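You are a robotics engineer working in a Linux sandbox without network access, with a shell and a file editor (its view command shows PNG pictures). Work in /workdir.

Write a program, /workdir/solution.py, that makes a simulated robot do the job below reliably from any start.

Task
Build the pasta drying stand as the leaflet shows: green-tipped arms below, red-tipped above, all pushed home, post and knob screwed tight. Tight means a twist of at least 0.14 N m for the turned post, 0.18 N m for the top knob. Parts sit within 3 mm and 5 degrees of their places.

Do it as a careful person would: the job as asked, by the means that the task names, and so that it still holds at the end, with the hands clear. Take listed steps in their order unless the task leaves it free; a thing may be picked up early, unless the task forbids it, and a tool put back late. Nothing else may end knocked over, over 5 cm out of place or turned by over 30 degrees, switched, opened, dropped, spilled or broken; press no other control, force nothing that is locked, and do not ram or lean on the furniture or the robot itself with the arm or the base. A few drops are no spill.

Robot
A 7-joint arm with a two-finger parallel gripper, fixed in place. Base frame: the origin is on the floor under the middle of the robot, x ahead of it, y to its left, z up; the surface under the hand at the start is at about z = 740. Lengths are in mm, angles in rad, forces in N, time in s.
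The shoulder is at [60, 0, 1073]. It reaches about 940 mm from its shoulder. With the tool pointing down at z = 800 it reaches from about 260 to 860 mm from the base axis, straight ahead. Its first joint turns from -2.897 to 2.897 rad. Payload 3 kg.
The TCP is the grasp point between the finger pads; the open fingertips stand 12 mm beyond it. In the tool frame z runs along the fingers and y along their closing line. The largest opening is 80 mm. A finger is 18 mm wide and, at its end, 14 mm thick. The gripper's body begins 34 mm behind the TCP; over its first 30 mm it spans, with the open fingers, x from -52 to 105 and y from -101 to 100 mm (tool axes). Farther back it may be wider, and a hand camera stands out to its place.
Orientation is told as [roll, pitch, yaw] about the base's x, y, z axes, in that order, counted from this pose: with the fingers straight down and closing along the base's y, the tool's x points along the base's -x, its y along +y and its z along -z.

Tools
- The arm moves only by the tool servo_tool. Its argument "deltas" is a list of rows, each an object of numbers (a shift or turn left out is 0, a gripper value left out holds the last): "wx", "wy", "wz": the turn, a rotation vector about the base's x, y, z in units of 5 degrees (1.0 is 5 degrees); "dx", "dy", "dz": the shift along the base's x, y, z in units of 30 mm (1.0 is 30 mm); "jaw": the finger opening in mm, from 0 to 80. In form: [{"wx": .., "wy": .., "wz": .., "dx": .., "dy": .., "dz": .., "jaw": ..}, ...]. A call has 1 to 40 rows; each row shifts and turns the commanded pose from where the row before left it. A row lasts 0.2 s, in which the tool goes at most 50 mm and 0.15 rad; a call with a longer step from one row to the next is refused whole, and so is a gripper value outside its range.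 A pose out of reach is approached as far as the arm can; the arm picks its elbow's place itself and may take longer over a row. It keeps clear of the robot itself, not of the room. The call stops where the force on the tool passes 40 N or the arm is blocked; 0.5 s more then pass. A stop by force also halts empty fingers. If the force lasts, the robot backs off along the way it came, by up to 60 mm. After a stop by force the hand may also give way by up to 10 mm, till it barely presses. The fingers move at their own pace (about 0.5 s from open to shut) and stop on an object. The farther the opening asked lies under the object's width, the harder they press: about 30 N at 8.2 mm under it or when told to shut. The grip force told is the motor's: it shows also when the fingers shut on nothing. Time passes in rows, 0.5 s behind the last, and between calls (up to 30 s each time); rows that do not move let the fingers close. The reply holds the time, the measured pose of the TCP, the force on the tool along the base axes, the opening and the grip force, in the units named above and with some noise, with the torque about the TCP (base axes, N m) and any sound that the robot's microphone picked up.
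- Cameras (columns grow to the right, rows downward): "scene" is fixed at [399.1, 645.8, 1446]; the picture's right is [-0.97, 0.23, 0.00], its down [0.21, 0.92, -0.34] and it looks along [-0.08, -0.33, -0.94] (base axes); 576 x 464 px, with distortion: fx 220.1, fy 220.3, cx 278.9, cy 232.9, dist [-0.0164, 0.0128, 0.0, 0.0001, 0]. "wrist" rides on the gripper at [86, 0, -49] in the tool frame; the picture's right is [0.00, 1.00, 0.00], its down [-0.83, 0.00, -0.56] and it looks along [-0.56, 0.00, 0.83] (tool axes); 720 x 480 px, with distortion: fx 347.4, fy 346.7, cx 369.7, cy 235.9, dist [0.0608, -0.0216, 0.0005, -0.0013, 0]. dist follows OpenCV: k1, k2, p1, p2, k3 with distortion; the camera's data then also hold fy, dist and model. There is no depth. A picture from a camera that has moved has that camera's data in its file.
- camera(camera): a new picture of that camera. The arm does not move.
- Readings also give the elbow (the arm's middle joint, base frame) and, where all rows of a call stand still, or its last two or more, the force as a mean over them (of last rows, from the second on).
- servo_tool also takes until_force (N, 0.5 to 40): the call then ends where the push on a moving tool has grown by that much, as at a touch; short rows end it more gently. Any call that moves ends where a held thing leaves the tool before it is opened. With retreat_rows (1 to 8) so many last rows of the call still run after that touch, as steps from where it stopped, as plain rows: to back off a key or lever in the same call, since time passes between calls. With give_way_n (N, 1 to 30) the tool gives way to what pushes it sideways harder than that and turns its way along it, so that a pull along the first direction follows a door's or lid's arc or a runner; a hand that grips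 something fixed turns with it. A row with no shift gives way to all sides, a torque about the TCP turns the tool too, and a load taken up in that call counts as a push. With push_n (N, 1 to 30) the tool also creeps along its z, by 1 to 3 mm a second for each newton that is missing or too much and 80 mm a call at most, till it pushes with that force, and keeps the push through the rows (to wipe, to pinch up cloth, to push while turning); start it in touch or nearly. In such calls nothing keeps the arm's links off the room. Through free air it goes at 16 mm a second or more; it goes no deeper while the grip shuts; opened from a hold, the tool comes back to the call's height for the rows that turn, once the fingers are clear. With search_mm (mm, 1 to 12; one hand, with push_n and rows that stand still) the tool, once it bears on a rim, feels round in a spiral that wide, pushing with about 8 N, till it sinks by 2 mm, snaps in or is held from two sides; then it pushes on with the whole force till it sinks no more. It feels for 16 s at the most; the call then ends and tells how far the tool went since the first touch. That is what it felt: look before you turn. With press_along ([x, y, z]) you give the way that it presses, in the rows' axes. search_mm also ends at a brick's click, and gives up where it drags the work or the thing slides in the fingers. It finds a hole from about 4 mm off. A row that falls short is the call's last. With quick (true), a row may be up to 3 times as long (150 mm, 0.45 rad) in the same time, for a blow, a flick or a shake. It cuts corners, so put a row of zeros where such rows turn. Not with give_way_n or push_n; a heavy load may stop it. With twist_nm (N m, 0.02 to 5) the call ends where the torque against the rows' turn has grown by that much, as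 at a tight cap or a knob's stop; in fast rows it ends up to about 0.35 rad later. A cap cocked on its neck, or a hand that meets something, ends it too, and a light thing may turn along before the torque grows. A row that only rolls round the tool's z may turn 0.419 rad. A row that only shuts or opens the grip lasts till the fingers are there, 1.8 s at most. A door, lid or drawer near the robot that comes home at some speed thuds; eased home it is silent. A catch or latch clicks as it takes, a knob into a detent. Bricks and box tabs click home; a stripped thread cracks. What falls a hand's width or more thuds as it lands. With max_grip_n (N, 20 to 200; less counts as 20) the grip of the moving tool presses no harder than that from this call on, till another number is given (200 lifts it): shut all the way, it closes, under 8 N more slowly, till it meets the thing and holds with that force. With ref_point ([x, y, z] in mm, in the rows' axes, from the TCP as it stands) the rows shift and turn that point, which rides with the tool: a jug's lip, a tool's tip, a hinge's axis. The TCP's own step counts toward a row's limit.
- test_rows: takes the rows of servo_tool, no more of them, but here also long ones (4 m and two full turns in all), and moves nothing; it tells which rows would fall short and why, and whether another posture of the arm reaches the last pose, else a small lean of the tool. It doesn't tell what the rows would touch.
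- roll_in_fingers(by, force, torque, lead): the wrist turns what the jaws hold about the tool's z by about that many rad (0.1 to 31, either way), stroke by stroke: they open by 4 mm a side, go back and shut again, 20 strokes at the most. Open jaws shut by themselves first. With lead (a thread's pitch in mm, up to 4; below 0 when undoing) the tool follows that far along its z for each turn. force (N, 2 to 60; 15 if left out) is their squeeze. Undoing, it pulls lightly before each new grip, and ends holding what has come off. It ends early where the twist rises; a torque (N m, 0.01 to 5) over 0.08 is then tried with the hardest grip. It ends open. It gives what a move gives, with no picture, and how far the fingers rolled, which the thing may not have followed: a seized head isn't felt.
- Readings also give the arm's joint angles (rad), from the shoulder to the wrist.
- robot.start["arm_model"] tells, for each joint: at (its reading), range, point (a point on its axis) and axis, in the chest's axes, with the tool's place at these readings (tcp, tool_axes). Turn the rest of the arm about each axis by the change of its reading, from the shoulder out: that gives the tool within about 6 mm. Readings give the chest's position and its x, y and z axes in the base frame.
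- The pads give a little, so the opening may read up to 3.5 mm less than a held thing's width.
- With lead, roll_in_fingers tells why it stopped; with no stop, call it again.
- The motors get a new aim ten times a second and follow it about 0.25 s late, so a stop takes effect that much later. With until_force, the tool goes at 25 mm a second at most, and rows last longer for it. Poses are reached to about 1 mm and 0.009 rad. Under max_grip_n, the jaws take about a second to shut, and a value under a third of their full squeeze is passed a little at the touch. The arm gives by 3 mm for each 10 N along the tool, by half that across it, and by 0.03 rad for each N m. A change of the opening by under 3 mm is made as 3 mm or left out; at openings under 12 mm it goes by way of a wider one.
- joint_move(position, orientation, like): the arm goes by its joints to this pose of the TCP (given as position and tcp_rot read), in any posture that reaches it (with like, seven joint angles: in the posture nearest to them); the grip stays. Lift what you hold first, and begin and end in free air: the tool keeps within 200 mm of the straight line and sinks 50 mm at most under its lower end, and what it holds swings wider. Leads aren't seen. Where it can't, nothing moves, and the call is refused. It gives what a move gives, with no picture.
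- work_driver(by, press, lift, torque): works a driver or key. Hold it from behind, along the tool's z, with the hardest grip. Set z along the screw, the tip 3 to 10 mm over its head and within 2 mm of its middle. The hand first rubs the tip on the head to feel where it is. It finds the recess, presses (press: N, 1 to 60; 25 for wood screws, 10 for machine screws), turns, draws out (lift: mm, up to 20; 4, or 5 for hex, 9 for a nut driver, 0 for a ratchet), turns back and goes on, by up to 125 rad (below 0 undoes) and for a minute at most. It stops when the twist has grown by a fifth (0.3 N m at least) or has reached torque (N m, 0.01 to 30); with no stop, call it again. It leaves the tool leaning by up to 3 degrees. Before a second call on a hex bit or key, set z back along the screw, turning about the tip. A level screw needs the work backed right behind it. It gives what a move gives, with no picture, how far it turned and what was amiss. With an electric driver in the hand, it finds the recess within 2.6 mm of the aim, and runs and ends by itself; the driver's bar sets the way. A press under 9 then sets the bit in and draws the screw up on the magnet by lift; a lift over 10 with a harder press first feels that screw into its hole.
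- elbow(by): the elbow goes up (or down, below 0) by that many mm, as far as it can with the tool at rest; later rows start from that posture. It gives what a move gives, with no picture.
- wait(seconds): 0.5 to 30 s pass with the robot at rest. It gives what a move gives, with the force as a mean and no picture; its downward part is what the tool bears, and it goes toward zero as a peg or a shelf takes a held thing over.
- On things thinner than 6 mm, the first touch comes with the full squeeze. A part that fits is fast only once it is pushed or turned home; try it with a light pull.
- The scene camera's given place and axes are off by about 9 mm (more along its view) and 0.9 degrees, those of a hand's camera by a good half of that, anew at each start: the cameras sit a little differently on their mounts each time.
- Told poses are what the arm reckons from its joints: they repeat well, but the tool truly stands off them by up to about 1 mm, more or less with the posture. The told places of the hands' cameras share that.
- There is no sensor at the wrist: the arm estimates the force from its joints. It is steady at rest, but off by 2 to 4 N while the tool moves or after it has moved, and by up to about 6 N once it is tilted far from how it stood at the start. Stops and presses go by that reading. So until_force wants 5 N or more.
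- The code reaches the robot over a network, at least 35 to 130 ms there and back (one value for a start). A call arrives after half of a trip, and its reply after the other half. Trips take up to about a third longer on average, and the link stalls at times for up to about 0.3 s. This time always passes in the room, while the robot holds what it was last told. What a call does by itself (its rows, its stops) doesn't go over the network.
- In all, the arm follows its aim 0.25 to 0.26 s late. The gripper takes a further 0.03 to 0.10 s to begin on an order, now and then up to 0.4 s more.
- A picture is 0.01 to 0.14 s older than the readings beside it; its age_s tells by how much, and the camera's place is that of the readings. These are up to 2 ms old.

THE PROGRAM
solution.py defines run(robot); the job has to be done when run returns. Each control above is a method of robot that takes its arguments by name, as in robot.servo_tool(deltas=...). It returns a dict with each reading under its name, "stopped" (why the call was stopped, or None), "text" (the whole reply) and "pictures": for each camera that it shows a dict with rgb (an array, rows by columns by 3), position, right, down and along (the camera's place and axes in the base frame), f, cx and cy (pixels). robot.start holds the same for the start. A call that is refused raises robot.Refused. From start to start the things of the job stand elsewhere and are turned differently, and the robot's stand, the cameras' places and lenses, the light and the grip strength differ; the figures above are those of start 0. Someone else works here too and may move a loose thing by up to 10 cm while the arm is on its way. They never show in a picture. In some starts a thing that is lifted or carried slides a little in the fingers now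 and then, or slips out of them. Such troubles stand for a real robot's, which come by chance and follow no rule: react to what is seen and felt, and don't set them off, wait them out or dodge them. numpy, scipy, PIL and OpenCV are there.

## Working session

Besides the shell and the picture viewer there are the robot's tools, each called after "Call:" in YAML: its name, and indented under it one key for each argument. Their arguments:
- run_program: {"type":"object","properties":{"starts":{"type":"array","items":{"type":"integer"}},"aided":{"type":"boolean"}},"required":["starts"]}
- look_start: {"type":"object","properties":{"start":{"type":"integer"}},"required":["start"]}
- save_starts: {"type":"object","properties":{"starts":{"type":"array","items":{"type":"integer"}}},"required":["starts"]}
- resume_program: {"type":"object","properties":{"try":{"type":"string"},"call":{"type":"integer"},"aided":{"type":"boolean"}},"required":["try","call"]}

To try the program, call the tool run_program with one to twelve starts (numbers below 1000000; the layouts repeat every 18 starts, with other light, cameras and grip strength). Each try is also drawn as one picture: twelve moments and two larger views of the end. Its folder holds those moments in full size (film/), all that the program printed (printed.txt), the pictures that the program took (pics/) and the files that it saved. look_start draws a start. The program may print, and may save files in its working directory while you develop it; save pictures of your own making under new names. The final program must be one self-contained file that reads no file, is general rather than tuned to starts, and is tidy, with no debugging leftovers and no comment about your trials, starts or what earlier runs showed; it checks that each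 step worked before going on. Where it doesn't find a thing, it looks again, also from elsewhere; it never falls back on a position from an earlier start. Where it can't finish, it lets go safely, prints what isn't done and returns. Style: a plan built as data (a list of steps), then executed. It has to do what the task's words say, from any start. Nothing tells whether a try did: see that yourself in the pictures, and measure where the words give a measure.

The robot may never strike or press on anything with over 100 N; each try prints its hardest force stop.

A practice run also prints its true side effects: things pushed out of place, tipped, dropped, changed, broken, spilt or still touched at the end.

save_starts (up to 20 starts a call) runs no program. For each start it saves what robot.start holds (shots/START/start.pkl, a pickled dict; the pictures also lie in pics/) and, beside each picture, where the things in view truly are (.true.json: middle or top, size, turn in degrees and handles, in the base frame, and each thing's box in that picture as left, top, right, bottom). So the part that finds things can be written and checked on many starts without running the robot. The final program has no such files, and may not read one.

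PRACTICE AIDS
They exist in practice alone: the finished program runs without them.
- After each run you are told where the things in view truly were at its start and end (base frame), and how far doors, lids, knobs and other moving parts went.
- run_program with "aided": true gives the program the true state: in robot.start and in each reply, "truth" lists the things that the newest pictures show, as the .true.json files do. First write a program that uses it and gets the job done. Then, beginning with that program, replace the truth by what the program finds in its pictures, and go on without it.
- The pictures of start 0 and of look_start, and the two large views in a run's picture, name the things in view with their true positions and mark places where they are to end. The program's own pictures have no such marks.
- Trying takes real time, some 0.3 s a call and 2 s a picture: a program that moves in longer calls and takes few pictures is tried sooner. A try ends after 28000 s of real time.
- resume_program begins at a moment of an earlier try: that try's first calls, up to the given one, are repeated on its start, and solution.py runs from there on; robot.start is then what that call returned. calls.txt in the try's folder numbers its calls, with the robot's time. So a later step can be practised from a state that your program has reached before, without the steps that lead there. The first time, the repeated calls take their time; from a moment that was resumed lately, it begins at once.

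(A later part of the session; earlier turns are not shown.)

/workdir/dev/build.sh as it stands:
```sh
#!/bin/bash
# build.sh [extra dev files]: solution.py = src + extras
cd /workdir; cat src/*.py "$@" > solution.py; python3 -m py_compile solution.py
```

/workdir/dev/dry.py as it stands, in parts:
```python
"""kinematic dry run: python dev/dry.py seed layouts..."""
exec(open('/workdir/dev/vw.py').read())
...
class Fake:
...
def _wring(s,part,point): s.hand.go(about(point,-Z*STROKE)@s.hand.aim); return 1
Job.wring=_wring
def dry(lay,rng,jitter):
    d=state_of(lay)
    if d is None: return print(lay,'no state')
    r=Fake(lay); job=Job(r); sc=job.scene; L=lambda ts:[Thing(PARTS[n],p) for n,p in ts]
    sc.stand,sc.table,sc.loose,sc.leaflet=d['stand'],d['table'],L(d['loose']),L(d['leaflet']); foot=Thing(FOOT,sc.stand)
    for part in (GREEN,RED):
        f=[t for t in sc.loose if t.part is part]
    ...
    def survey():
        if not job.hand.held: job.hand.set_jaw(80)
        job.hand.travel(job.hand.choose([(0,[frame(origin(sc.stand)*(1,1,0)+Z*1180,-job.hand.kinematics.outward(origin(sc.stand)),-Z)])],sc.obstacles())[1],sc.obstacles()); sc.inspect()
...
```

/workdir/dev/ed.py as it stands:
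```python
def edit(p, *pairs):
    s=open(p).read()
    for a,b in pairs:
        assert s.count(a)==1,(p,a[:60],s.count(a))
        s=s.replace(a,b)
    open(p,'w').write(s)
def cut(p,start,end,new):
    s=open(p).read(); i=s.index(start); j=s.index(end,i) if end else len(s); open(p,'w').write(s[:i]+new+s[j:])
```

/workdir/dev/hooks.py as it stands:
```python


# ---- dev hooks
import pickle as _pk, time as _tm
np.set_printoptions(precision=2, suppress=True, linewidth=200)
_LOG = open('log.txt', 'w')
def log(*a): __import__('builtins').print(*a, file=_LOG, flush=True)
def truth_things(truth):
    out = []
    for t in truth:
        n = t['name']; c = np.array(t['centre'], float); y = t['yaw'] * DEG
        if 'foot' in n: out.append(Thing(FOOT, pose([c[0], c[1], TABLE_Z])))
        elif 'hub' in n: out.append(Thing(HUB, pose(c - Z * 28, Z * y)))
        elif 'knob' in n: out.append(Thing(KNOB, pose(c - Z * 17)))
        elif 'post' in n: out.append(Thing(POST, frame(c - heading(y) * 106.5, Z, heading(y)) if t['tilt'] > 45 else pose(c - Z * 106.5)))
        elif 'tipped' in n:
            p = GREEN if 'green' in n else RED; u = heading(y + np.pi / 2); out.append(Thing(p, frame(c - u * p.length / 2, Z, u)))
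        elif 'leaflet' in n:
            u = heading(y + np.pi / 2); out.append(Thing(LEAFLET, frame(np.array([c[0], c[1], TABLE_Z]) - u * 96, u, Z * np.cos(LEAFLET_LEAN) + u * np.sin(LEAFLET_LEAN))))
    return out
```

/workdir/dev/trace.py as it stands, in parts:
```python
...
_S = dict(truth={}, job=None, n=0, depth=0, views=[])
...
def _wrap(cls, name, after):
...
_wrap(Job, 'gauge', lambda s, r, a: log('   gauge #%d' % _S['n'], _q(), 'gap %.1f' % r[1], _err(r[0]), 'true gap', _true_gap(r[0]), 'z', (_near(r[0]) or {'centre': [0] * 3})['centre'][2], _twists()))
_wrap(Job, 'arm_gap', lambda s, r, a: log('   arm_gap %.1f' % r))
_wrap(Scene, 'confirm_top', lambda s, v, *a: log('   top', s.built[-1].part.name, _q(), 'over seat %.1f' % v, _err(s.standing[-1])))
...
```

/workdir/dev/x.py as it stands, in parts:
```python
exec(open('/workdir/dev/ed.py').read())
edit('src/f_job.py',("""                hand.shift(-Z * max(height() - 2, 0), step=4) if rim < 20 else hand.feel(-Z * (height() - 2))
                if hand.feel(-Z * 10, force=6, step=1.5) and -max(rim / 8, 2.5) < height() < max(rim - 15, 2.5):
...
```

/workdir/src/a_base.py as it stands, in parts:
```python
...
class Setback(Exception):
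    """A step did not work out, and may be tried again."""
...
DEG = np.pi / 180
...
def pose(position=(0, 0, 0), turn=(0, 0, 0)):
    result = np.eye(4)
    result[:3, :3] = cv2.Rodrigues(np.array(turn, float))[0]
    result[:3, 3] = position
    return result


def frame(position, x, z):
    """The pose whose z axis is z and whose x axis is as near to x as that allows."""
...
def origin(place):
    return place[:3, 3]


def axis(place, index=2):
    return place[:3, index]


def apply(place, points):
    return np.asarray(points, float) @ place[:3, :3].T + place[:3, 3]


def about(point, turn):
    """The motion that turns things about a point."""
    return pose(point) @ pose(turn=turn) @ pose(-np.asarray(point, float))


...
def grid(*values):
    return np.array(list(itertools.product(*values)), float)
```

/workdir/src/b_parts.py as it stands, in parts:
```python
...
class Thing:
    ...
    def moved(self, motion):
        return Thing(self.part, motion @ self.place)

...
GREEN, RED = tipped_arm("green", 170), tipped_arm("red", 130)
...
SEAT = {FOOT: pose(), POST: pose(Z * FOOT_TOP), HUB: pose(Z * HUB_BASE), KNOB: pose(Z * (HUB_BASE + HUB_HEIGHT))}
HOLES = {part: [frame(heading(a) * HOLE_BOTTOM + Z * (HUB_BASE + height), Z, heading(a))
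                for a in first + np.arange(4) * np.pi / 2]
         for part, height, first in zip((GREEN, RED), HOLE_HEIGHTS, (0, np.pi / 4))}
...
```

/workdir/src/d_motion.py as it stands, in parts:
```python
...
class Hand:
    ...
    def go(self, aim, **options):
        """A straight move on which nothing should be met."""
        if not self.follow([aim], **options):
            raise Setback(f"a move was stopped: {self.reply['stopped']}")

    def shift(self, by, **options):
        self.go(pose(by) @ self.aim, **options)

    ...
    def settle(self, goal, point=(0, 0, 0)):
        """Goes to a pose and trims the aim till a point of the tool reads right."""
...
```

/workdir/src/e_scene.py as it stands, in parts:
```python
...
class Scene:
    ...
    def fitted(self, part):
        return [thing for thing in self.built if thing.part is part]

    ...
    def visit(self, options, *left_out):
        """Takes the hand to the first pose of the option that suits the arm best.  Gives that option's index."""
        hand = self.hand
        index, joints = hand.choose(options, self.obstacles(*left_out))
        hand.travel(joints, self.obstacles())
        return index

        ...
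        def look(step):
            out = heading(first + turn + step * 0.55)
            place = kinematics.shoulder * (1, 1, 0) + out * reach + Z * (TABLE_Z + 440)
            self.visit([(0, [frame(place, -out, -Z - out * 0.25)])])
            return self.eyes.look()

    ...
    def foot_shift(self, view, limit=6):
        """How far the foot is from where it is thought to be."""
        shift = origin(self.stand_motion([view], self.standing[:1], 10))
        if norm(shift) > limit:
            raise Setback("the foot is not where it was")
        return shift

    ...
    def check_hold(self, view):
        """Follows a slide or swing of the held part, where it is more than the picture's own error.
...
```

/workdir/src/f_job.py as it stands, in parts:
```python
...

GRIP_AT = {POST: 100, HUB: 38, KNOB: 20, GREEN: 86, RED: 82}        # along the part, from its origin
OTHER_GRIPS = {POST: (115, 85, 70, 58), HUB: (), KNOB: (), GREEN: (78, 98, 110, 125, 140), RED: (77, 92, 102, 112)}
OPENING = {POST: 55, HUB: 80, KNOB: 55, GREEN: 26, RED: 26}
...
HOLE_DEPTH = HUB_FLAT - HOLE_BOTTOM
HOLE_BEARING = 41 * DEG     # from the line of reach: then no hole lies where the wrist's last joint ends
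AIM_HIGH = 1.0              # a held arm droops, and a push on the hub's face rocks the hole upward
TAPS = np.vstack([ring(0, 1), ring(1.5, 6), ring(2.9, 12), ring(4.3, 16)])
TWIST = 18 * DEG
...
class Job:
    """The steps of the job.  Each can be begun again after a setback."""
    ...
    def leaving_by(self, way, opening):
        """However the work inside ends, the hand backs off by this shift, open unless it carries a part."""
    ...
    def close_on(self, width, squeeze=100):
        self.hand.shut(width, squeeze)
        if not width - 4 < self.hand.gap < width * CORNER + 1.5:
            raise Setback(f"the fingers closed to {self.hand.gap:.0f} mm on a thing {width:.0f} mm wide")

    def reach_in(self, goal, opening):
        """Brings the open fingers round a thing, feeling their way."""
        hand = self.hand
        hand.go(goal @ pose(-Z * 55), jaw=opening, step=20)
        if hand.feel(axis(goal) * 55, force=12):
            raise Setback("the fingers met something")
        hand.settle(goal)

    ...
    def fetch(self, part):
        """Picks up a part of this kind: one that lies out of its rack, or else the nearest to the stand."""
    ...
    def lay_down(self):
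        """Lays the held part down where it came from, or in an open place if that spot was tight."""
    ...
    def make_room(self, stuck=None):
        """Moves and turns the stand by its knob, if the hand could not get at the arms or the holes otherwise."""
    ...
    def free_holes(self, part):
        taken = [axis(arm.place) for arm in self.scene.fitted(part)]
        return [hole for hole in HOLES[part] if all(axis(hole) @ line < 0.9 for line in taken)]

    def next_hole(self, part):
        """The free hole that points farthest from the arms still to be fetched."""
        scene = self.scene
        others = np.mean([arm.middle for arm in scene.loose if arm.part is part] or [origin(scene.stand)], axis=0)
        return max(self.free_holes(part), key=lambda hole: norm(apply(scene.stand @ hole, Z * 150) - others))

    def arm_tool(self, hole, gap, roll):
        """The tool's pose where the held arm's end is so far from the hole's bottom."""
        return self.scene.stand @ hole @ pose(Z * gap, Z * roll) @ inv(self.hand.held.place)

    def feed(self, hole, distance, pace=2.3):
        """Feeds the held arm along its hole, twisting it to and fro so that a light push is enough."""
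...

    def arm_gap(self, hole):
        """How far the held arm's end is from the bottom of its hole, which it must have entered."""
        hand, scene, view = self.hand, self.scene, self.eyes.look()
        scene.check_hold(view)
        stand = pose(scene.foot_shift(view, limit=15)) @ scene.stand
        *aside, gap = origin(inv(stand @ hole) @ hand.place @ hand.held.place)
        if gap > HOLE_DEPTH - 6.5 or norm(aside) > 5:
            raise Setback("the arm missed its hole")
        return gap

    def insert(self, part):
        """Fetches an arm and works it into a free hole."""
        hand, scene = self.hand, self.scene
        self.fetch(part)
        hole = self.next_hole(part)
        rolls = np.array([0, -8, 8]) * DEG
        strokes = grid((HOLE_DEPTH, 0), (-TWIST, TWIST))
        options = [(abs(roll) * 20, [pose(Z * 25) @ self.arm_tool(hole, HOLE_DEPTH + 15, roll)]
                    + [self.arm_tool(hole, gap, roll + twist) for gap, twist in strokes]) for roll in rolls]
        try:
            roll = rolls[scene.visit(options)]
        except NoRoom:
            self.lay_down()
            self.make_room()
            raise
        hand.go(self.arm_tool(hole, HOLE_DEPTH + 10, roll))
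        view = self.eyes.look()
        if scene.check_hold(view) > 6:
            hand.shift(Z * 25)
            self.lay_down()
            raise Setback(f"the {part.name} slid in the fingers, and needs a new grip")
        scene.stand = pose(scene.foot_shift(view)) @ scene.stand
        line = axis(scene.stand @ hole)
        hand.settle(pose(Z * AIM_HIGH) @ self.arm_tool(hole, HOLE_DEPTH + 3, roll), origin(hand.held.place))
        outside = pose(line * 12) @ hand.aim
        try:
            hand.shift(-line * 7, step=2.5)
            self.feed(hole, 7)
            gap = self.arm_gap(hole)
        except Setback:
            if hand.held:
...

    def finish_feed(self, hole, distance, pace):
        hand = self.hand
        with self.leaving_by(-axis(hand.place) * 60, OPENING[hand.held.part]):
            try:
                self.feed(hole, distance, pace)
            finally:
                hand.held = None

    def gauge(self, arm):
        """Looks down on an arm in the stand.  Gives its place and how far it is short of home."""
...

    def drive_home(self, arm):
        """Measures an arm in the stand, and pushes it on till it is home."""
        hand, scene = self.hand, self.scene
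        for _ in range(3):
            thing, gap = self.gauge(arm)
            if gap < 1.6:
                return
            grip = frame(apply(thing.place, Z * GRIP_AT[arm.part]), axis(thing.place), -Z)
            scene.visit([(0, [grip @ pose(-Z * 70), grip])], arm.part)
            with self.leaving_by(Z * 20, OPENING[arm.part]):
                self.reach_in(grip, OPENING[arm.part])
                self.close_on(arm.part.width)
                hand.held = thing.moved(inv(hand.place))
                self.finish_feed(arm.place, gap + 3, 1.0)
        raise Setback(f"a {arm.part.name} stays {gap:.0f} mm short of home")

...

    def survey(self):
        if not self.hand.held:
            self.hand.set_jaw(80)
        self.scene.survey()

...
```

```bash
cd /workdir && python3 - <<'EOF'
exec(open('dev/ed.py').read())
s=open('src/f_job.py').read()
a=s.index("    def arm_gap(self, hole):"); b=s.index("    def finish_feed(")
s=s[:a]+'''    def arm_gap(self, hole):
        """How far the held arm's end is from the bottom of its hole; None if it has not entered."""
        hand, scene, view = self.hand, self.scene, self.eyes.look()
        scene.check_hold(view)
        stand = pose(scene.foot_shift(view, limit=15)) @ scene.stand
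        *aside, gap = origin(inv(stand @ hole) @ hand.place @ hand.held.place)
        return gap if gap < HOLE_DEPTH - 8 and norm(aside) < 6 else None

    def enter(self, hole, roll, high):
        """Starts the held arm in a hole, aiming so far over it.  Gives the way still to go, or None after a miss."""
        hand, scene = self.hand, self.scene
        hand.go(self.arm_tool(hole, HOLE_DEPTH + 10, roll))
        view = self.eyes.look()
        if scene.check_hold(view) > 6:
            hand.shift(Z * 25)
            self.lay_down()
            raise Setback("the arm slid in the fingers, and needs a new grip")
        scene.stand = pose(scene.foot_shift(view)) @ scene.stand
        line = axis(scene.stand @ hole)
        hand.settle(pose(Z * high) @ self.arm_tool(hole, HOLE_DEPTH + 3, roll), origin(hand.held.place))
        outside, gap = pose(line * 12) @ hand.aim, None
        try:
            hand.shift(-line * 7, step=2.5)
            self.feed(hole, 7)
            gap = self.arm_gap(hole)
        finally:
            if hand.held and gap is None:
                self.feed(hole, -12)
                hand.go(outside)
        return gap

    def insert(self, part):
        """Fetches an arm and works it into a free hole."""
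        self.fetch(part)
        hole = self.next_hole(part)
        rolls = np.array([0, -8, 8]) * DEG
        strokes = grid((HOLE_DEPTH, 0), (-TWIST, TWIST))
        options = [(abs(roll) * 20, [pose(Z * 25) @ self.arm_tool(hole, HOLE_DEPTH + 15, roll)]
                    + [self.arm_tool(hole, gap, roll + twist) for gap, twist in strokes]) for roll in rolls]
        try:
            roll = rolls[self.scene.visit(options)]
        except NoRoom:
            self.lay_down()
            self.make_room()
            raise
        for high in AIMS:
            gap = self.enter(hole, roll, high)
            if gap is not None:
                self.scene.built.append(Thing(part, hole))
                return self.finish_feed(hole, gap + 2, 2.3)
        raise Setback("the arm missed its hole")

'''+s[b:]
a=s.index("    def drive_home(self, arm):"); b=s.index("    def survey(self):")
s=s[:a]+'''    def push_on(self, arm, thing, distance):
        """Grips an arm in the stand, by its tip if the arms over it are in the way, and feeds it in slowly."""
        hand, line = self.hand, axis(thing.place)
        ways = [frame(apply(thing.place, Z * along), line, -Z) for along in (GRIP_AT[arm.part], arm.part.length - 13)]
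        ends = [pose(-line * distance) @ about(thing.middle, line * twist) for twist in (-TWIST, TWIST)]
        options = [(0, [way @ pose(-Z * 70), *(end @ way for end in ends), way]) for way in ways]
        grip = ways[self.scene.visit(options, arm.part)]
        with self.leaving_by(Z * 20, OPENING[arm.part]):
            self.reach_in(grip, OPENING[arm.part])
            self.close_on(arm.part.width)
            hand.held = thing.moved(inv(hand.place))
            self.finish_feed(arm.place, distance, 1.0)

    def drive_home(self, arm, limits):
        """Measures an arm in the stand, and pushes it on while it is short of home by more than the next limit."""
        for limit in limits:
            thing, gap = self.gauge(arm)
            if gap < limit:
                return
            self.push_on(arm, thing, gap + 3)
        raise Setback(f"a {arm.part.name} stays {gap:.0f} mm short of home")

    def add_arms(self, part, count):
        """Brings the number of these arms in the stand up to count."""
        while len(self.scene.fitted(part)) < count:
            self.insert(part)
        self.drive_home(self.scene.fitted(part)[-1], (0.8, 1.4, HOME))

    def check_arms(self):
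        for part in HOLES:
            if self.free_holes(part):
                self.add_arms(part, len(HOLES[part]))
        for arm in self.scene.built[len(SEAT):]:
            self.drive_home(arm, (HOME,) * 3)

'''+s[b:]
open('src/f_job.py','w').write(s)
edit('src/f_job.py',
 ("GREEN: 86, RED: 82}  ","GREEN: 86, RED: 71}  "),
 ("RED: (77, 92, 102, 112)}","RED: (80, 90, 100, 112)}"),
 ("AIM_HIGH = 1.0              # a held arm droops, and a push on the hub's face rocks the hole upward\n",
  "AIMS = 0.7, -0.7, 3.0       # over a hole, in turn: a held arm may droop, and a push rocks the hub upward\nHOME = 2.0                  # how far an arm may seem from its hole's bottom\n"))
edit('dev/trace.py',("log('   arm_gap %.1f' % r))","log('   arm_gap', 'MISS' if r is None else round(r, 1)))"))
edit('dev/dry.py',
 ("Job.wring=_wring\n","""Job.wring=_wring
_gauge=Job.gauge
def _g(s,arm):
    t,g=_gauge(s,arm); arm.flip=not getattr(arm,'flip',False)
    return (t.moved(pose(axis(t.place)*4)),4) if PUSH and arm.flip else (t,g)
Job.gauge=_g; PUSH=os.environ.get('PUSH')
"""))
EOF
awk 'length>120' src/*.py | wc -l; dev/build.sh dev/hooks.py dev/trace.py; sed -n 1,18p src/f_job.py
(PUSH=1 timeout 560 python3 dev/dry.py 0 > /tmp/a.txt 2>&1 & PUSH=1 timeout 560 python3 dev/dry.py 5 > /tmp/b.txt 2>&1; wait); cat /tmp/a.txt /tmp/b.txt | wc -l; cat /tmp/a.txt /tmp/b.txt | awk 'NF!=6' | cut -c1-260
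```

```text
0
# ---------------------------------------------------------------------------------------- the job

GRIP_AT = {POST: 100, HUB: 38, KNOB: 20, GREEN: 86, RED: 71}        # along the part, from its origin
OTHER_GRIPS = {POST: (115, 85, 70, 58), HUB: (), KNOB: (), GREEN: (78, 98, 110, 125, 140), RED: (80, 90, 100, 112)}
OPENING = {POST: 55, HUB: 80, KNOB: 55, GREEN: 26, RED: 26}
# How far over its seat a part first rests, and how far over that it stands where it misses the hole.
RESTS = {POST: (5, 9), HUB: (0, 68), KNOB: (8, 4)}
PITCH = 1.25
HOLE_DEPTH = HUB_FLAT - HOLE_BOTTOM
HOLE_BEARING = 41 * DEG     # from the line of reach: then no hole lies where the wrist's last joint ends
AIMS = 0.7, -0.7, 3.0       # over a hole, in turn: a held arm may droop, and a push rocks the hub upward
HOME = 2.0                  # how far an arm may seem from its hole's bottom
TAPS = np.vstack([ring(0, 1), ring(1.5, 6), ring(2.9, 12), ring(4.3, 16)])
TWIST = 18 * DEG
TIGHT = {POST: 0.14, KNOB: 0.18}        # N m
MOST_TWIST = 0.6                        # N m
STROKE = 36 * DEG

36
```

```bash
cd /workdir && cat > dev/short.py <<'EOF'


RESUME = ('047_start316', 'push green-tipped arm 1 home')
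_ff, _dh = Job.finish_feed, Job.drive_home
def _short_feed(self, hole, distance, pace):
    n = len(self.scene.built) - 4
    return _ff(self, hole, distance - (6 if pace > 2 and n in (1, 2, 3, 4, 5, 8) else 0), pace)
def _skip(self, arm, limits):
    if limits[0] < 1 and len(self.scene.built) - 4 in (1, 2, 4, 5): return self.gauge(arm)
    return _dh(self, arm, limits)
Job.finish_feed, Job.drive_home = _short_feed, _skip
_wrap(Job, 'push_on', lambda s, r, *a: log('   pushed #%d' % _S['n']))
EOF
dev/build.sh dev/hooks.py dev/trace.py dev/short.py
```

```text
(no output)
```

Call:
resume_program:
  try: "047_start316"
  call: 291
  aided: true

```text
start 316: the program ran to its end; ended at 1479 s after 480 calls; force stops 0; side effects: none; picture: runs/050_start316/film.png
truly, at the start (base frame, mm): marble foot middle [327.0, 364.0, 758.0], turned -35.0 degrees; arm hub middle [382.0, 542.0, 768.0], turned -57.0 degrees; long green-tipped arm middle [122.0, 748.0, 764.0], turned -45.0 degrees; long green-tipped arm middle [151.0, 718.0, 764.0], turned -45.0 degrees; long green-tipped arm middle [181.0, 689.0, 764.0], turned -45.0 degrees; long green-tipped arm middle [211.0, 659.0, 764.0], turned -45.0 degrees; short red-tipped arm middle [588.0, 281.0, 764.0], turned -45.0 degrees; short red-tipped arm middle [618.0, 252.0, 764.0], turned -45.0 degrees; short red-tipped arm middle [648.0, 222.0, 764.0], turned -45.0 degrees; short red-tipped arm middle [677.0, 192.0, 764.0], turned -45.0 degrees; turned post middle [313.0, 588.0, 758.0], turned -132.0 degrees; top knob middle [550.0, 355.0, 757.0], turned 43.0 degrees
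truly, at the end (base frame, mm): marble foot middle [327.0, 457.0, 758.0], turned -36.0 degrees; arm hub middle [327.0, 457.0, 935.0], turned -38.0 degrees; long green-tipped arm middle [254.0, 514.0, 920.0], turned 52.0 degrees; long green-tipped arm middle [384.0, 529.0, 921.0], turned -38.0 degrees; long green-tipped arm middle [271.0, 383.0, 920.0], turned 143.0 degrees; long green-tipped arm middle [400.0, 400.0, 921.0], turned -128.0 degrees; short red-tipped arm middle [318.0, 529.0, 944.0], turned 6.0 degrees; short red-tipped arm middle [254.0, 448.0, 943.0], turned 97.0 degrees; short red-tipped arm middle [336.0, 385.0, 943.0], turned -172.0 degrees; short red-tipped arm middle [399.0, 463.0, 943.0], turned -85.0 degrees; turned post middle [327.0, 457.0, 869.0], turned 111.0 degrees; top knob middle [327.0, 457.0, 980.0], turned 12.0 degrees
Setback in 'push red-tipped arm 4 home': the arm slid in the fingers, and needs a new grip
The stand is built.
```

```bash
cd /workdir && grep -E "==|gauge|pushed|arm_gap|!!" runs/050_start316/log.txt | sed -e 's/ err .* true gap/ true/; s/foot -.*//; s/{.*}//' | cut -c1-110 | paste -sd' ' | sed 's/== /\n/g; s/  */ /g' | cut -c1-700; grep "hold #" runs/050_start316/log.txt | grep "'re'" | sed 's/.*end/end/' | cut -c1-130
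```

```text
push green-tipped arm 1 home #293 t 715.0 arm_gap 10.8 gauge #322 gap 4.9 true 4.9 z 923.0 
push green-tipped arm 2 home #322 t 756.5 arm_gap 11.2 gauge #354 gap 3.9 true 4.3 z 921.0 
push green-tipped arm 3 home #354 t 804.4 arm_gap 10.6 gauge #389 gap 5.4 true 5.2 z 923.0 pushed #406 gauge #409 gap -0.5 true -0.6 z 923.0 
push green-tipped arm 4 home #409 t 887.6 arm_gap 11.0 gauge #444 gap 5.4 true 4.9 z 922.0 
push red-tipped arm 1 home #444 t 941.6 arm_gap 11.9 gauge #478 gap 3.9 true 3.5 z 942.0 
push red-tipped arm 2 home #478 t 996.0 arm_gap 9.1 gauge #509 gap -1.0 true -0.4 z 943.0 
push red-tipped arm 3 home #509 t 1047.0 arm_gap 10.6 gauge #542 gap 0.4 true -0.4 z 944.0 
push red-tipped arm 4 home #542 t 1103.5 !! #570 Setback in 'push red-tipped arm 4 home': the arm slid in the fingers, and needs a new grip arm_gap 11.7 gauge #613 gap 2.9 true 1.1 z 943.0 pushed #629 gauge #632 gap 0.4 true -0.0 z 944.0 
check that the post and the knob are still tight #632 t 1244.7 
check that all the arms are still home #669 t 1291.9 gauge #672 gap 5.0 true 4.6 z 921.0 pushed #685 gauge #688 gap 0.2 true -1.2 z 921.0 gauge #691 gap 4.0 true 4.0 z 920.0 pushed #706 gauge #709 gap -0.4 true -0.4 z 920.0 gauge #712 gap -0.7 true -0.5 z 921.0 gauge #715 gap 5.6 true 5.1 z 920.0 pushed #731 gauge #734 gap -0.3 true 0.2 z 920.0 gauge #740 gap 2.2 true 1.5 z 943.0 pushed #757 gauge #760 gap -0.2 true -0.4 z 944.0 gauge #764 gap -0.6 true 0.6 z 943.0 gauge #767 gap -0.5 true -0.4 z 943.0 gauge #770 gap 0.4 true -0.8 z 943.0 !! #771 The stand is built.
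end [-70.8, -0.0, -0.1] seen [-70.0, 0.7, 0.2] pitch -0.0 err [1.5, -0.2, -0.5] yaw -0.4 tilt 90.0/90 gap 11.0 23.8
end [-70.8, -0.0, -0.1] seen [-70.9, 0.6, 1.0] pitch -0.0 err [1.0, -0.3, -0.9] yaw -0.6 tilt 90.0/90 gap 11.0 23.9
end [-70.8, 0.0, -0.1] seen [-70.7, 0.8, 2.0] pitch -0.0 err [1.4, 0.1, -0.8] yaw -0.3 tilt 90.1/91 gap 11.0 23.9
end [-71.6, 0.0, -0.4] seen [-70.5, 0.6, 0.1] pitch -0.0 err [1.5, -0.5, -0.5] yaw -0.3 tilt 89.9/90 gap 11.0 24.4
end [-71.6, 0.0, -0.4] seen [-71.3, 0.5, 0.8] pitch 0.0 err [-0.4, -0.2, -1.2] yaw -0.1 tilt 90.1/90 gap 11.0 23.8
end [-71.6, 0.0, -0.4] seen [-71.6, 1.0, 0.6] pitch 0.0 err [0.1, 0.5, -1.4] yaw 0.2 tilt 89.9/89 gap 11.0 24.7
end [-71.4, 0.0, 0.4] seen [-70.6, 0.7, 0.8] pitch -0.0 err [1.4, -0.9, -0.7] yaw -0.4 tilt 89.8/90 gap 11.0 24.1
end [-71.4, 0.0, 0.4] seen [-71.4, 0.5, 1.5] pitch 0.0 err [-0.5, -1.1, -1.8] yaw -0.3 tilt 89.9/90 gap 11.0 24.2
end [-71.4, 0.0, 0.4] seen [-70.9, 0.3, 3.1] pitch -0.0 err [-0.7, -1.0, -1.2] yaw -0.8 tilt 90.1/91 gap 10.7 24.3
end [-71.0, -0.0, 0.3] seen [-70.3, 0.6, 0.7] pitch -0.0 err [1.2, -0.9, -0.2] yaw -0.4 tilt 90.0/90 gap 11.0 23.7
end [-71.0, -0.0, 0.3] seen [-59.8, 0.6, 5.3] pitch -0.0 err [0.2, -0.9, -2.2] yaw -0.5 tilt 89.9/90 gap 10.7 23.5
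end [-70.8, -0.0, -0.1] seen [-70.0, 0.4, 0.1] pitch -0.0 err [1.2, -0.3, -0.7] yaw -0.3 tilt 89.9/90 gap 11.0 23.5
end [-70.8, -0.0, -0.1] seen [-70.7, 0.4, 0.8] pitch -0.0 err [0.4, -1.7, -1.8] yaw 0.1 tilt 90.0/90 gap 11.0 24.5
end [-70.8, 0.0, -0.1] seen [-71.2, 1.4, 0.8] pitch 0.0 err [0.5, -1.4, -1.5] yaw -0.4 tilt 90.0/89 gap 11.0 23.9
```

```bash
cd /workdir && dev/build.sh dev/hooks.py dev/trace.py && cp -r src bak/src_051
```

```text
(no output)
```

Call:
run_program:
  starts: [324,325,327,328,329,330,332,333,335,338]

```text
start 324: the program ran to its end; ended at 1156 s after 577 calls; force stops 0; side effects: none; picture: runs/051_start324/film.png
truly, at the start (base frame, mm): marble foot middle [301.0, 513.0, 758.0], turned -36.0 degrees; arm hub middle [581.0, 514.0, 768.0], turned -119.0 degrees; long green-tipped arm middle [51.0, 819.0, 764.0], turned -45.0 degrees; long green-tipped arm middle [81.0, 789.0, 764.0], turned -45.0 degrees; long green-tipped arm middle [110.0, 759.0, 764.0], turned -45.0 degrees; long green-tipped arm middle [140.0, 730.0, 764.0], turned -45.0 degrees; short red-tipped arm middle [518.0, 352.0, 764.0], turned -45.0 degrees; short red-tipped arm middle [547.0, 322.0, 764.0], turned -45.0 degrees; short red-tipped arm middle [577.0, 293.0, 764.0], turned -45.0 degrees; short red-tipped arm middle [607.0, 263.0, 764.0], turned -45.0 degrees; turned post middle [117.0, 581.0, 758.0], turned -155.0 degrees; top knob middle [386.0, 687.0, 757.0], turned 18.0 degrees
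truly, at the end (base frame, mm): marble foot middle [277.0, 523.0, 758.0], turned -38.0 degrees; arm hub middle [277.0, 523.0, 935.0], turned -117.0 degrees; long green-tipped arm middle [195.0, 565.0, 921.0], turned 63.0 degrees; long green-tipped arm middle [320.0, 605.0, 921.0], turned -28.0 degrees; long green-tipped arm middle [235.0, 440.0, 921.0], turned 153.0 degrees; long green-tipped arm middle [360.0, 480.0, 921.0], turned -117.0 degrees; short red-tipped arm middle [254.0, 593.0, 943.0], turned 18.0 degrees; short red-tipped arm middle [208.0, 500.0, 943.0], turned 108.0 degrees; short red-tipped arm middle [347.0, 545.0, 943.0], turned -72.0 degrees; short red-tipped arm middle [300.0, 454.0, 943.0], turned -162.0 degrees; turned post middle [277.0, 523.0, 869.0], turned -52.0 degrees; top knob middle [277.0, 523.0, 980.0], turned 24.0 degrees
The stand is built.

start 325: the program ran to its end; ended at 1316 s after 692 calls; force stops 0; side effects: none; picture: runs/051_start325/film.png
truly, at the start (base frame, mm): marble foot middle [242.0, 568.0, 758.0], turned 49.0 degrees; arm hub middle [383.0, 446.0, 768.0], turned 24.0 degrees; long green-tipped arm middle [121.0, 819.0, 764.0], turned -45.0 degrees; long green-tipped arm middle [151.0, 789.0, 764.0], turned -45.0 degrees; long green-tipped arm middle [181.0, 759.0, 764.0], turned -45.0 degrees; long green-tipped arm middle [211.0, 730.0, 764.0], turned -45.0 degrees; short red-tipped arm middle [588.0, 352.0, 764.0], turned -45.0 degrees; short red-tipped arm middle [618.0, 323.0, 764.0], turned -45.0 degrees; short red-tipped arm middle [648.0, 293.0, 764.0], turned -45.0 degrees; short red-tipped arm middle [677.0, 263.0, 764.0], turned -45.0 degrees; turned post middle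 [437.0, 691.0, 758.0], turned -60.0 degrees; top knob middle [412.0, 315.0, 757.0], turned -142.0 degrees
truly, at the end (base frame, mm): marble foot middle [239.0, 539.0, 758.0], turned 49.0 degrees; arm hub middle [239.0, 539.0, 935.0], turned 21.0 degrees; long green-tipped arm middle [205.0, 625.0, 922.0], turned 21.0 degrees; long green-tipped arm middle [326.0, 574.0, 921.0], turned -68.0 degrees; long green-tipped arm middle [153.0, 504.0, 921.0], turned 112.0 degrees; long green-tipped arm middle [274.0, 453.0, 921.0], turned -158.0 degrees; short red-tipped arm middle [172.0, 567.0, 943.0], turned 68.0 degrees; short red-tipped arm middle [268.0, 605.0, 943.0], turned -24.0 degrees; short red-tipped arm middle [209.0, 472.0, 943.0], turned 156.0 degrees; short red-tipped arm middle [305.0, 510.0, 943.0], turned -113.0 degrees; turned post middle [239.0, 539.0, 869.0], turned -153.0 degrees; top knob middle [239.0, 539.0, 980.0], turned -118.0 degrees
Setback in 'stand the post on the foot's stud': the fingers closed to 9 mm on a thing 28 mm wide
Setback in 'stand the post on the foot's stud': the post slipped out of the fingers
Setback in 'stand the post on the foot's stud': the post slipped out of the fingers
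The stand is built.

start 327: the program ran to its end; ended at 1175 s after 586 calls; force stops 0; side effects: none; picture: runs/051_start327/film.png
truly, at the start (base frame, mm): marble foot middle [236.0, 553.0, 758.0], turned -33.0 degrees; arm hub middle [479.0, 428.0, 768.0], turned 169.0 degrees; long green-tipped arm middle [121.0, 819.0, 764.0], turned -45.0 degrees; long green-tipped arm middle [151.0, 789.0, 764.0], turned -45.0 degrees; long green-tipped arm middle [181.0, 759.0, 764.0], turned -45.0 degrees; long green-tipped arm middle [211.0, 730.0, 764.0], turned -45.0 degrees; short red-tipped arm middle [588.0, 352.0, 764.0], turned -45.0 degrees; short red-tipped arm middle [618.0, 323.0, 764.0], turned -45.0 degrees; short red-tipped arm middle [648.0, 293.0, 764.0], turned -45.0 degrees; short red-tipped arm middle [677.0, 263.0, 764.0], turned -45.0 degrees; turned post middle [416.0, 662.0, 758.0], turned -85.0 degrees; top knob middle [364.0, 365.0, 757.0], turned 55.0 degrees
truly, at the end (base frame, mm): marble foot middle [236.0, 535.0, 758.0], turned -33.0 degrees; arm hub middle [236.0, 535.0, 935.0], turned -157.0 degrees; long green-tipped arm middle [200.0, 620.0, 921.0], turned 23.0 degrees; long green-tipped arm middle [321.0, 571.0, 921.0], turned -67.0 degrees; long green-tipped arm middle [151.0, 498.0, 919.0], turned 113.0 degrees; long green-tipped arm middle [273.0, 450.0, 921.0], turned -157.0 degrees; short red-tipped arm middle [169.0, 562.0, 943.0], turned 68.0 degrees; short red-tipped arm middle [263.0, 602.0, 943.0], turned -21.0 degrees; short red-tipped arm middle [210.0, 467.0, 943.0], turned 159.0 degrees; short red-tipped arm middle [304.0, 507.0, 943.0], turned -112.0 degrees; turned post middle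 [236.0, 535.0, 869.0], turned 33.0 degrees; top knob middle [236.0, 535.0, 980.0], turned 52.0 degrees
Setback in 'stand the post on the foot's stud': the post is not where it was
The stand is built.

start 328: the program ran to its end; ended at 1174 s after 592 calls; force stops 0; side effects: none; picture: runs/051_start328/film.png
truly, at the start (base frame, mm): marble foot middle [241.0, 442.0, 758.0], turned -18.0 degrees; arm hub middle [458.0, 430.0, 768.0], turned -33.0 degrees; long green-tipped arm middle [15.0, 783.0, 764.0], turned -45.0 degrees; long green-tipped arm middle [45.0, 754.0, 764.0], turned -45.0 degrees; long green-tipped arm middle [75.0, 724.0, 764.0], turned -45.0 degrees; long green-tipped arm middle [105.0, 694.0, 764.0], turned -45.0 degrees; short red-tipped arm middle [482.0, 317.0, 764.0], turned -45.0 degrees; short red-tipped arm middle [512.0, 287.0, 764.0], turned -45.0 degrees; short red-tipped arm middle [542.0, 257.0, 764.0], turned -45.0 degrees; short red-tipped arm middle [571.0, 228.0, 764.0], turned -45.0 degrees; turned post middle [173.0, 665.0, 758.0], turned -129.0 degrees; top knob middle [628.0, 351.0, 757.0], turned 162.0 degrees
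truly, at the end (base frame, mm): marble foot middle [240.0, 502.0, 758.0], turned -14.0 degrees; arm hub middle [240.0, 502.0, 935.0], turned -22.0 degrees; long green-tipped arm middle [155.0, 538.0, 921.0], turned 67.0 degrees; long green-tipped arm middle [276.0, 587.0, 921.0], turned -23.0 degrees; long green-tipped arm middle [206.0, 416.0, 921.0], turned 159.0 degrees; long green-tipped arm middle [328.0, 467.0, 921.0], turned -111.0 degrees; short red-tipped arm middle [211.0, 569.0, 943.0], turned 23.0 degrees; short red-tipped arm middle [173.0, 474.0, 943.0], turned 113.0 degrees; short red-tipped arm middle [307.0, 531.0, 943.0], turned -67.0 degrees; short red-tipped arm middle [267.0, 434.0, 943.0], turned -158.0 degrees; turned post middle [240.0, 502.0, 869.0], turned 4.0 degrees; top knob middle [240.0, 502.0, 980.0], turned -171.0 degrees
The stand is built.

start 329: the program ran to its end; ended at 1143 s after 585 calls; force stops 0; side effects: none; picture: runs/051_start329/film.png
truly, at the start (base frame, mm): marble foot middle [238.0, 551.0, 758.0], turned 163.0 degrees; arm hub middle [272.0, 339.0, 768.0], turned 73.0 degrees; long green-tipped arm middle [-20.0, 819.0, 764.0], turned -45.0 degrees; long green-tipped arm middle [10.0, 789.0, 764.0], turned -45.0 degrees; long green-tipped arm middle [39.0, 759.0, 764.0], turned -45.0 degrees; long green-tipped arm middle [69.0, 730.0, 764.0], turned -45.0 degrees; short red-tipped arm middle [447.0, 352.0, 764.0], turned -45.0 degrees; short red-tipped arm middle [477.0, 323.0, 764.0], turned -45.0 degrees; short red-tipped arm middle [506.0, 293.0, 764.0], turned -45.0 degrees; short red-tipped arm middle [536.0, 263.0, 764.0], turned -45.0 degrees; turned post middle [120.0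, 663.0, 758.0], turned 27.0 degrees; top knob middle [438.0, 553.0, 757.0], turned -134.0 degrees
truly, at the end (base frame, mm): marble foot middle [234.0, 556.0, 758.0], turned 156.0 degrees; arm hub middle [233.0, 556.0, 935.0], turned 62.0 degrees; long green-tipped arm middle [152.0, 599.0, 921.0], turned 62.0 degrees; long green-tipped arm middle [277.0, 637.0, 921.0], turned -28.0 degrees; long green-tipped arm middle [190.0, 474.0, 920.0], turned 152.0 degrees; long green-tipped arm middle [315.0, 512.0, 921.0], turned -118.0 degrees; short red-tipped arm middle [212.0, 625.0, 943.0], turned 18.0 degrees; short red-tipped arm middle [164.0, 535.0, 943.0], turned 106.0 degrees; short red-tipped arm middle [303.0, 577.0, 943.0], turned -73.0 degrees; short red-tipped arm middle [255.0, 486.0, 943.0], turned -163.0 degrees; turned post middle [234.0, 556.0, 869.0], turned 153.0 degrees; top knob middle [234.0, 556.0, 980.0], turned -155.0 degrees
The stand is built.

start 330: the program ran to its end; ended at 1201 s after 587 calls; force stops 0; side effects: none; picture: runs/051_start330/film.png
truly, at the start (base frame, mm): marble foot middle [283.0, 510.0, 758.0], turned -45.0 degrees; arm hub middle [357.0, 684.0, 768.0], turned -9.0 degrees; long green-tipped arm middle [-20.0, 819.0, 764.0], turned -45.0 degrees; long green-tipped arm middle [10.0, 789.0, 764.0], turned -45.0 degrees; long green-tipped arm middle [39.0, 759.0, 764.0], turned -45.0 degrees; long green-tipped arm middle [69.0, 730.0, 764.0], turned -45.0 degrees; short red-tipped arm middle [447.0, 352.0, 764.0], turned -45.0 degrees; short red-tipped arm middle [477.0, 323.0, 764.0], turned -45.0 degrees; short red-tipped arm middle [506.0, 293.0, 764.0], turned -45.0 degrees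; short red-tipped arm middle [536.0, 263.0, 764.0], turned -45.0 degrees; turned post middle [132.0, 630.0, 758.0], turned -86.0 degrees; top knob middle [208.0, 739.0, 757.0], turned -95.0 degrees
truly, at the end (base frame, mm): marble foot middle [233.0, 550.0, 758.0], turned -43.0 degrees; arm hub middle [233.0, 550.0, 935.0], turned 22.0 degrees; long green-tipped arm middle [199.0, 636.0, 921.0], turned 21.0 degrees; long green-tipped arm middle [147.0, 516.0, 918.0], turned 112.0 degrees; long green-tipped arm middle [319.0, 584.0, 921.0], turned -68.0 degrees; long green-tipped arm middle [267.0, 464.0, 921.0], turned -158.0 degrees; short red-tipped arm middle [166.0, 579.0, 943.0], turned 67.0 degrees; short red-tipped arm middle [262.0, 616.0, 943.0], turned -24.0 degrees; short red-tipped arm middle [204.0, 483.0, 943.0], turned 157.0 degrees; short red-tipped arm middle [300.0, 521.0, 943.0], turned -114.0 degrees; turned post middle [233.0, 550.0, 869.0], turned 147.0 degrees; top knob middle [233.0, 550.0, 980.0], turned -108.0 degrees; leaflet middle [504.0, 770.0, 873.0], turned -47.0 degrees
The stand is built.

start 332: the program ran to its end; ended at 1329 s after 669 calls; force stops 0; side effects: none; picture: runs/051_start332/film.png
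truly, at the start (base frame, mm): marble foot middle [450.0, 328.0, 758.0], turned 142.0 degrees; arm hub middle [591.0, 153.0, 768.0], turned -8.0 degrees; long green-tipped arm middle [565.0, 643.0, 764.0], turned -90.0 degrees; long green-tipped arm middle [565.0, 601.0, 764.0], turned -90.0 degrees; long green-tipped arm middle [565.0, 559.0, 764.0], turned -90.0 degrees; long green-tipped arm middle [565.0, 517.0, 764.0], turned -90.0 degrees; short red-tipped arm middle [565.0, -17.0, 764.0], turned -90.0 degrees; short red-tipped arm middle [565.0, -59.0, 764.0], turned -90.0 degrees; short red-tipped arm middle [565.0, -101.0, 764.0], turned -90.0 degrees; short red-tipped arm middle [565.0, -143.0, 764.0], turned -90.0 degrees; turned post middle [653.0, 463.0, 758.0], turned 179.0 degrees; top knob middle [665.0, 81.0, 757.0], turned -18.0 degrees
truly, at the end (base frame, mm): marble foot middle [458.0, 350.0, 758.0], turned 140.0 degrees; arm hub middle [458.0, 350.0, 935.0], turned 35.0 degrees; long green-tipped arm middle [535.0, 401.0, 921.0], turned -56.0 degrees; long green-tipped arm middle [406.0, 426.0, 921.0], turned 34.0 degrees; long green-tipped arm middle [510.0, 273.0, 920.0], turned -146.0 degrees; long green-tipped arm middle [381.0, 297.0, 920.0], turned 124.0 degrees; short red-tipped arm middle [472.0, 421.0, 943.0], turned -11.0 degrees; short red-tipped arm middle [386.0, 362.0, 943.0], turned 81.0 degrees; short red-tipped arm middle [529.0, 336.0, 943.0], turned -101.0 degrees; short red-tipped arm middle [444.0, 278.0, 943.0], turned 169.0 degrees; turned post middle [458.0, 350.0, 869.0], turned -22.0 degrees; top knob middle [458.0, 350.0, 980.0], turned -11.0 degrees
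Setback in 'slide the hub onto the pin': the hub slipped out of the fingers
Setback in 'push red-tipped arm 4 home': the arm missed its hole
The stand is built.

start 333: the program ran to its end; ended at 1128 s after 576 calls; force stops 0; side effects: none; picture: runs/051_start333/film.png
truly, at the start (base frame, mm): marble foot middle [325.0, 458.0, 758.0], turned 136.0 degrees; arm hub middle [578.0, 556.0, 768.0], turned -74.0 degrees; long green-tipped arm middle [157.0, 783.0, 764.0], turned -45.0 degrees; long green-tipped arm middle [187.0, 754.0, 764.0], turned -45.0 degrees; long green-tipped arm middle [216.0, 724.0, 764.0], turned -45.0 degrees; long green-tipped arm middle [246.0, 694.0, 764.0], turned -45.0 degrees; short red-tipped arm middle [624.0, 317.0, 764.0], turned -45.0 degrees; short red-tipped arm middle [653.0, 287.0, 764.0], turned -45.0 degrees; short red-tipped arm middle [683.0, 257.0, 764.0], turned -45.0 degrees; short red-tipped arm middle [713.0, 228.0, 764.0], turned -45.0 degrees; turned post middle [437.0, 635.0, 758.0], turned -10.0 degrees; top knob middle [514.0, 312.0, 757.0], turned -138.0 degrees
truly, at the end (base frame, mm): marble foot middle [317.0, 469.0, 758.0], turned 122.0 degrees; arm hub middle [317.0, 470.0, 935.0], turned -92.0 degrees; long green-tipped arm middle [321.0, 562.0, 921.0], turned -3.0 degrees; long green-tipped arm middle [225.0, 473.0, 921.0], turned 88.0 degrees; long green-tipped arm middle [410.0, 466.0, 921.0], turned -93.0 degrees; long green-tipped arm middle [312.0, 377.0, 921.0], turned 177.0 degrees; short red-tipped arm middle [268.0, 523.0, 943.0], turned 43.0 degrees; short red-tipped arm middle [264.0, 420.0, 943.0], turned 133.0 degrees; short red-tipped arm middle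 [371.0, 518.0, 943.0], turned -48.0 degrees; short red-tipped arm middle [367.0, 416.0, 943.0], turned -137.0 degrees; turned post middle [317.0, 469.0, 869.0], turned 106.0 degrees; top knob middle [317.0, 469.0, 980.0], turned -137.0 degrees
The stand is built.

start 335: the program did not end by itself; ended at 27 s after 22 calls; force stops 0; side effects: none; picture: runs/051_start335/film.png
truly, at the start (base frame, mm): marble foot middle [264.0, 479.0, 758.0], turned -133.0 degrees; arm hub middle [371.0, 398.0, 768.0], turned 41.0 degrees; long green-tipped arm middle [86.0, 783.0, 764.0], turned -45.0 degrees; long green-tipped arm middle [116.0, 754.0, 764.0], turned -45.0 degrees; long green-tipped arm middle [146.0, 724.0, 764.0], turned -45.0 degrees; long green-tipped arm middle [175.0, 694.0, 764.0], turned -45.0 degrees; short red-tipped arm middle [553.0, 317.0, 764.0], turned -45.0 degrees; short red-tipped arm middle [583.0, 287.0, 764.0], turned -45.0 degrees; short red-tipped arm middle [612.0, 258.0, 764.0], turned -45.0 degrees; short red-tipped arm middle [642.0, 228.0, 764.0], turned -45.0 degrees; turned post middle [187.0, 632.0, 758.0], turned -161.0 degrees; top knob middle [514.0, 430.0, 757.0], turned -161.0 degrees
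truly, at the end (base frame, mm): marble foot middle [264.0, 479.0, 758.0], turned -133.0 degrees; arm hub middle [371.0, 398.0, 768.0], turned 41.0 degrees; long green-tipped arm middle [86.0, 783.0, 764.0], turned -45.0 degrees; long green-tipped arm middle [116.0, 754.0, 764.0], turned -45.0 degrees; long green-tipped arm middle [146.0, 724.0, 764.0], turned -45.0 degrees; long green-tipped arm middle [175.0, 694.0, 764.0], turned -45.0 degrees; short red-tipped arm middle [553.0, 317.0, 764.0], turned -45.0 degrees; short red-tipped arm middle [583.0, 287.0, 764.0], turned -45.0 degrees; short red-tipped arm middle [612.0, 258.0, 764.0], turned -45.0 degrees; short red-tipped arm middle [642.0, 228.0, 764.0], turned -45.0 degrees; turned post middle [187.0, 632.0, 758.0], turned -161.0 degrees; top knob middle [514.0, 430.0, 757.0], turned -161.0 degrees; leaflet middle [574.0, 734.0, 873.0], turned -46.0 degrees

start 338: the program ran to its end; ended at 1169 s after 576 calls; force stops 0; side effects: none; picture: runs/051_start338/film.png
truly, at the start (base frame, mm): marble foot middle [270.0, 331.0, 758.0], turned -144.0 degrees; arm hub middle [513.0, 407.0, 768.0], turned 26.0 degrees; long green-tipped arm middle [51.0, 748.0, 764.0], turned -45.0 degrees; long green-tipped arm middle [80.0, 718.0, 764.0], turned -45.0 degrees; long green-tipped arm middle [110.0, 689.0, 764.0], turned -45.0 degrees; long green-tipped arm middle [140.0, 659.0, 764.0], turned -45.0 degrees; short red-tipped arm middle [518.0, 282.0, 764.0], turned -45.0 degrees; short red-tipped arm middle [547.0, 252.0, 764.0], turned -45.0 degrees; short red-tipped arm middle [577.0, 222.0, 764.0], turned -45.0 degrees; short red-tipped arm middle [607.0, 192.0, 764.0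], turned -45.0 degrees; turned post middle [436.0, 530.0, 758.0], turned -1.0 degrees; top knob middle [282.0, 601.0, 757.0], turned -110.0 degrees
truly, at the end (base frame, mm): marble foot middle [289.0, 481.0, 758.0], turned -147.0 degrees; arm hub middle [290.0, 481.0, 935.0], turned 58.0 degrees; long green-tipped arm middle [211.0, 530.0, 921.0], turned 58.0 degrees; long green-tipped arm middle [338.0, 560.0, 918.0], turned -32.0 degrees; long green-tipped arm middle [241.0, 402.0, 920.0], turned 148.0 degrees; long green-tipped arm middle [370.0, 434.0, 921.0], turned -120.0 degrees; short red-tipped arm middle [275.0, 553.0, 943.0], turned 11.0 degrees; short red-tipped arm middle [216.0, 463.0, 943.0], turned 104.0 degrees; short red-tipped arm middle [361.0, 499.0, 943.0], turned -75.0 degrees; short red-tipped arm middle [308.0, 410.0, 943.0], turned -165.0 degrees; turned post middle [289.0, 481.0, 869.0], turned 67.0 degrees; top knob middle [289.0, 481.0, 980.0], turned -126.0 degrees
The stand is built.
```

```bash
cd /workdir; ls runs/051_start335/; cat runs/051_start335/printed.txt | head -30; tail -30 runs/051_start335/log.txt; cat runs/051_start335/calls.txt | cut -c1-220 | tail -30
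```

```text
calls.txt
film
film.png
log.txt
model.pkl
pics
printed.txt
solution.py
states.pkl
== find the parts #0 t 0.0
   sweep [(94, 0.36), (63, 0.57), (31, 0.5), (0, 0.34)]
   calib {'br': 0.93} [4.7, -0.3, -1.4] [-0.5, -0.4, -0.1] bal [0.96, 0.98, 1.05]
1 0.8 s servo_tool
2 3.7 s joint_move
3 3.8 s camera
4 5.2 s joint_move
5 5.3 s camera
6 7.2 s joint_move
7 7.3 s camera
8 9.5 s joint_move
9 9.6 s camera
10 13.9 s joint_move
11 15.8 s joint_move
12 15.9 s camera
13 17.6 s joint_move
14 17.6 s camera
15 20.5 s joint_move
16 20.6 s camera
17 22.1 s joint_move
18 22.2 s camera
19 26.0 s joint_move
20 26.0 s camera
21 27.4 s joint_move
22 27.4 s camera
```

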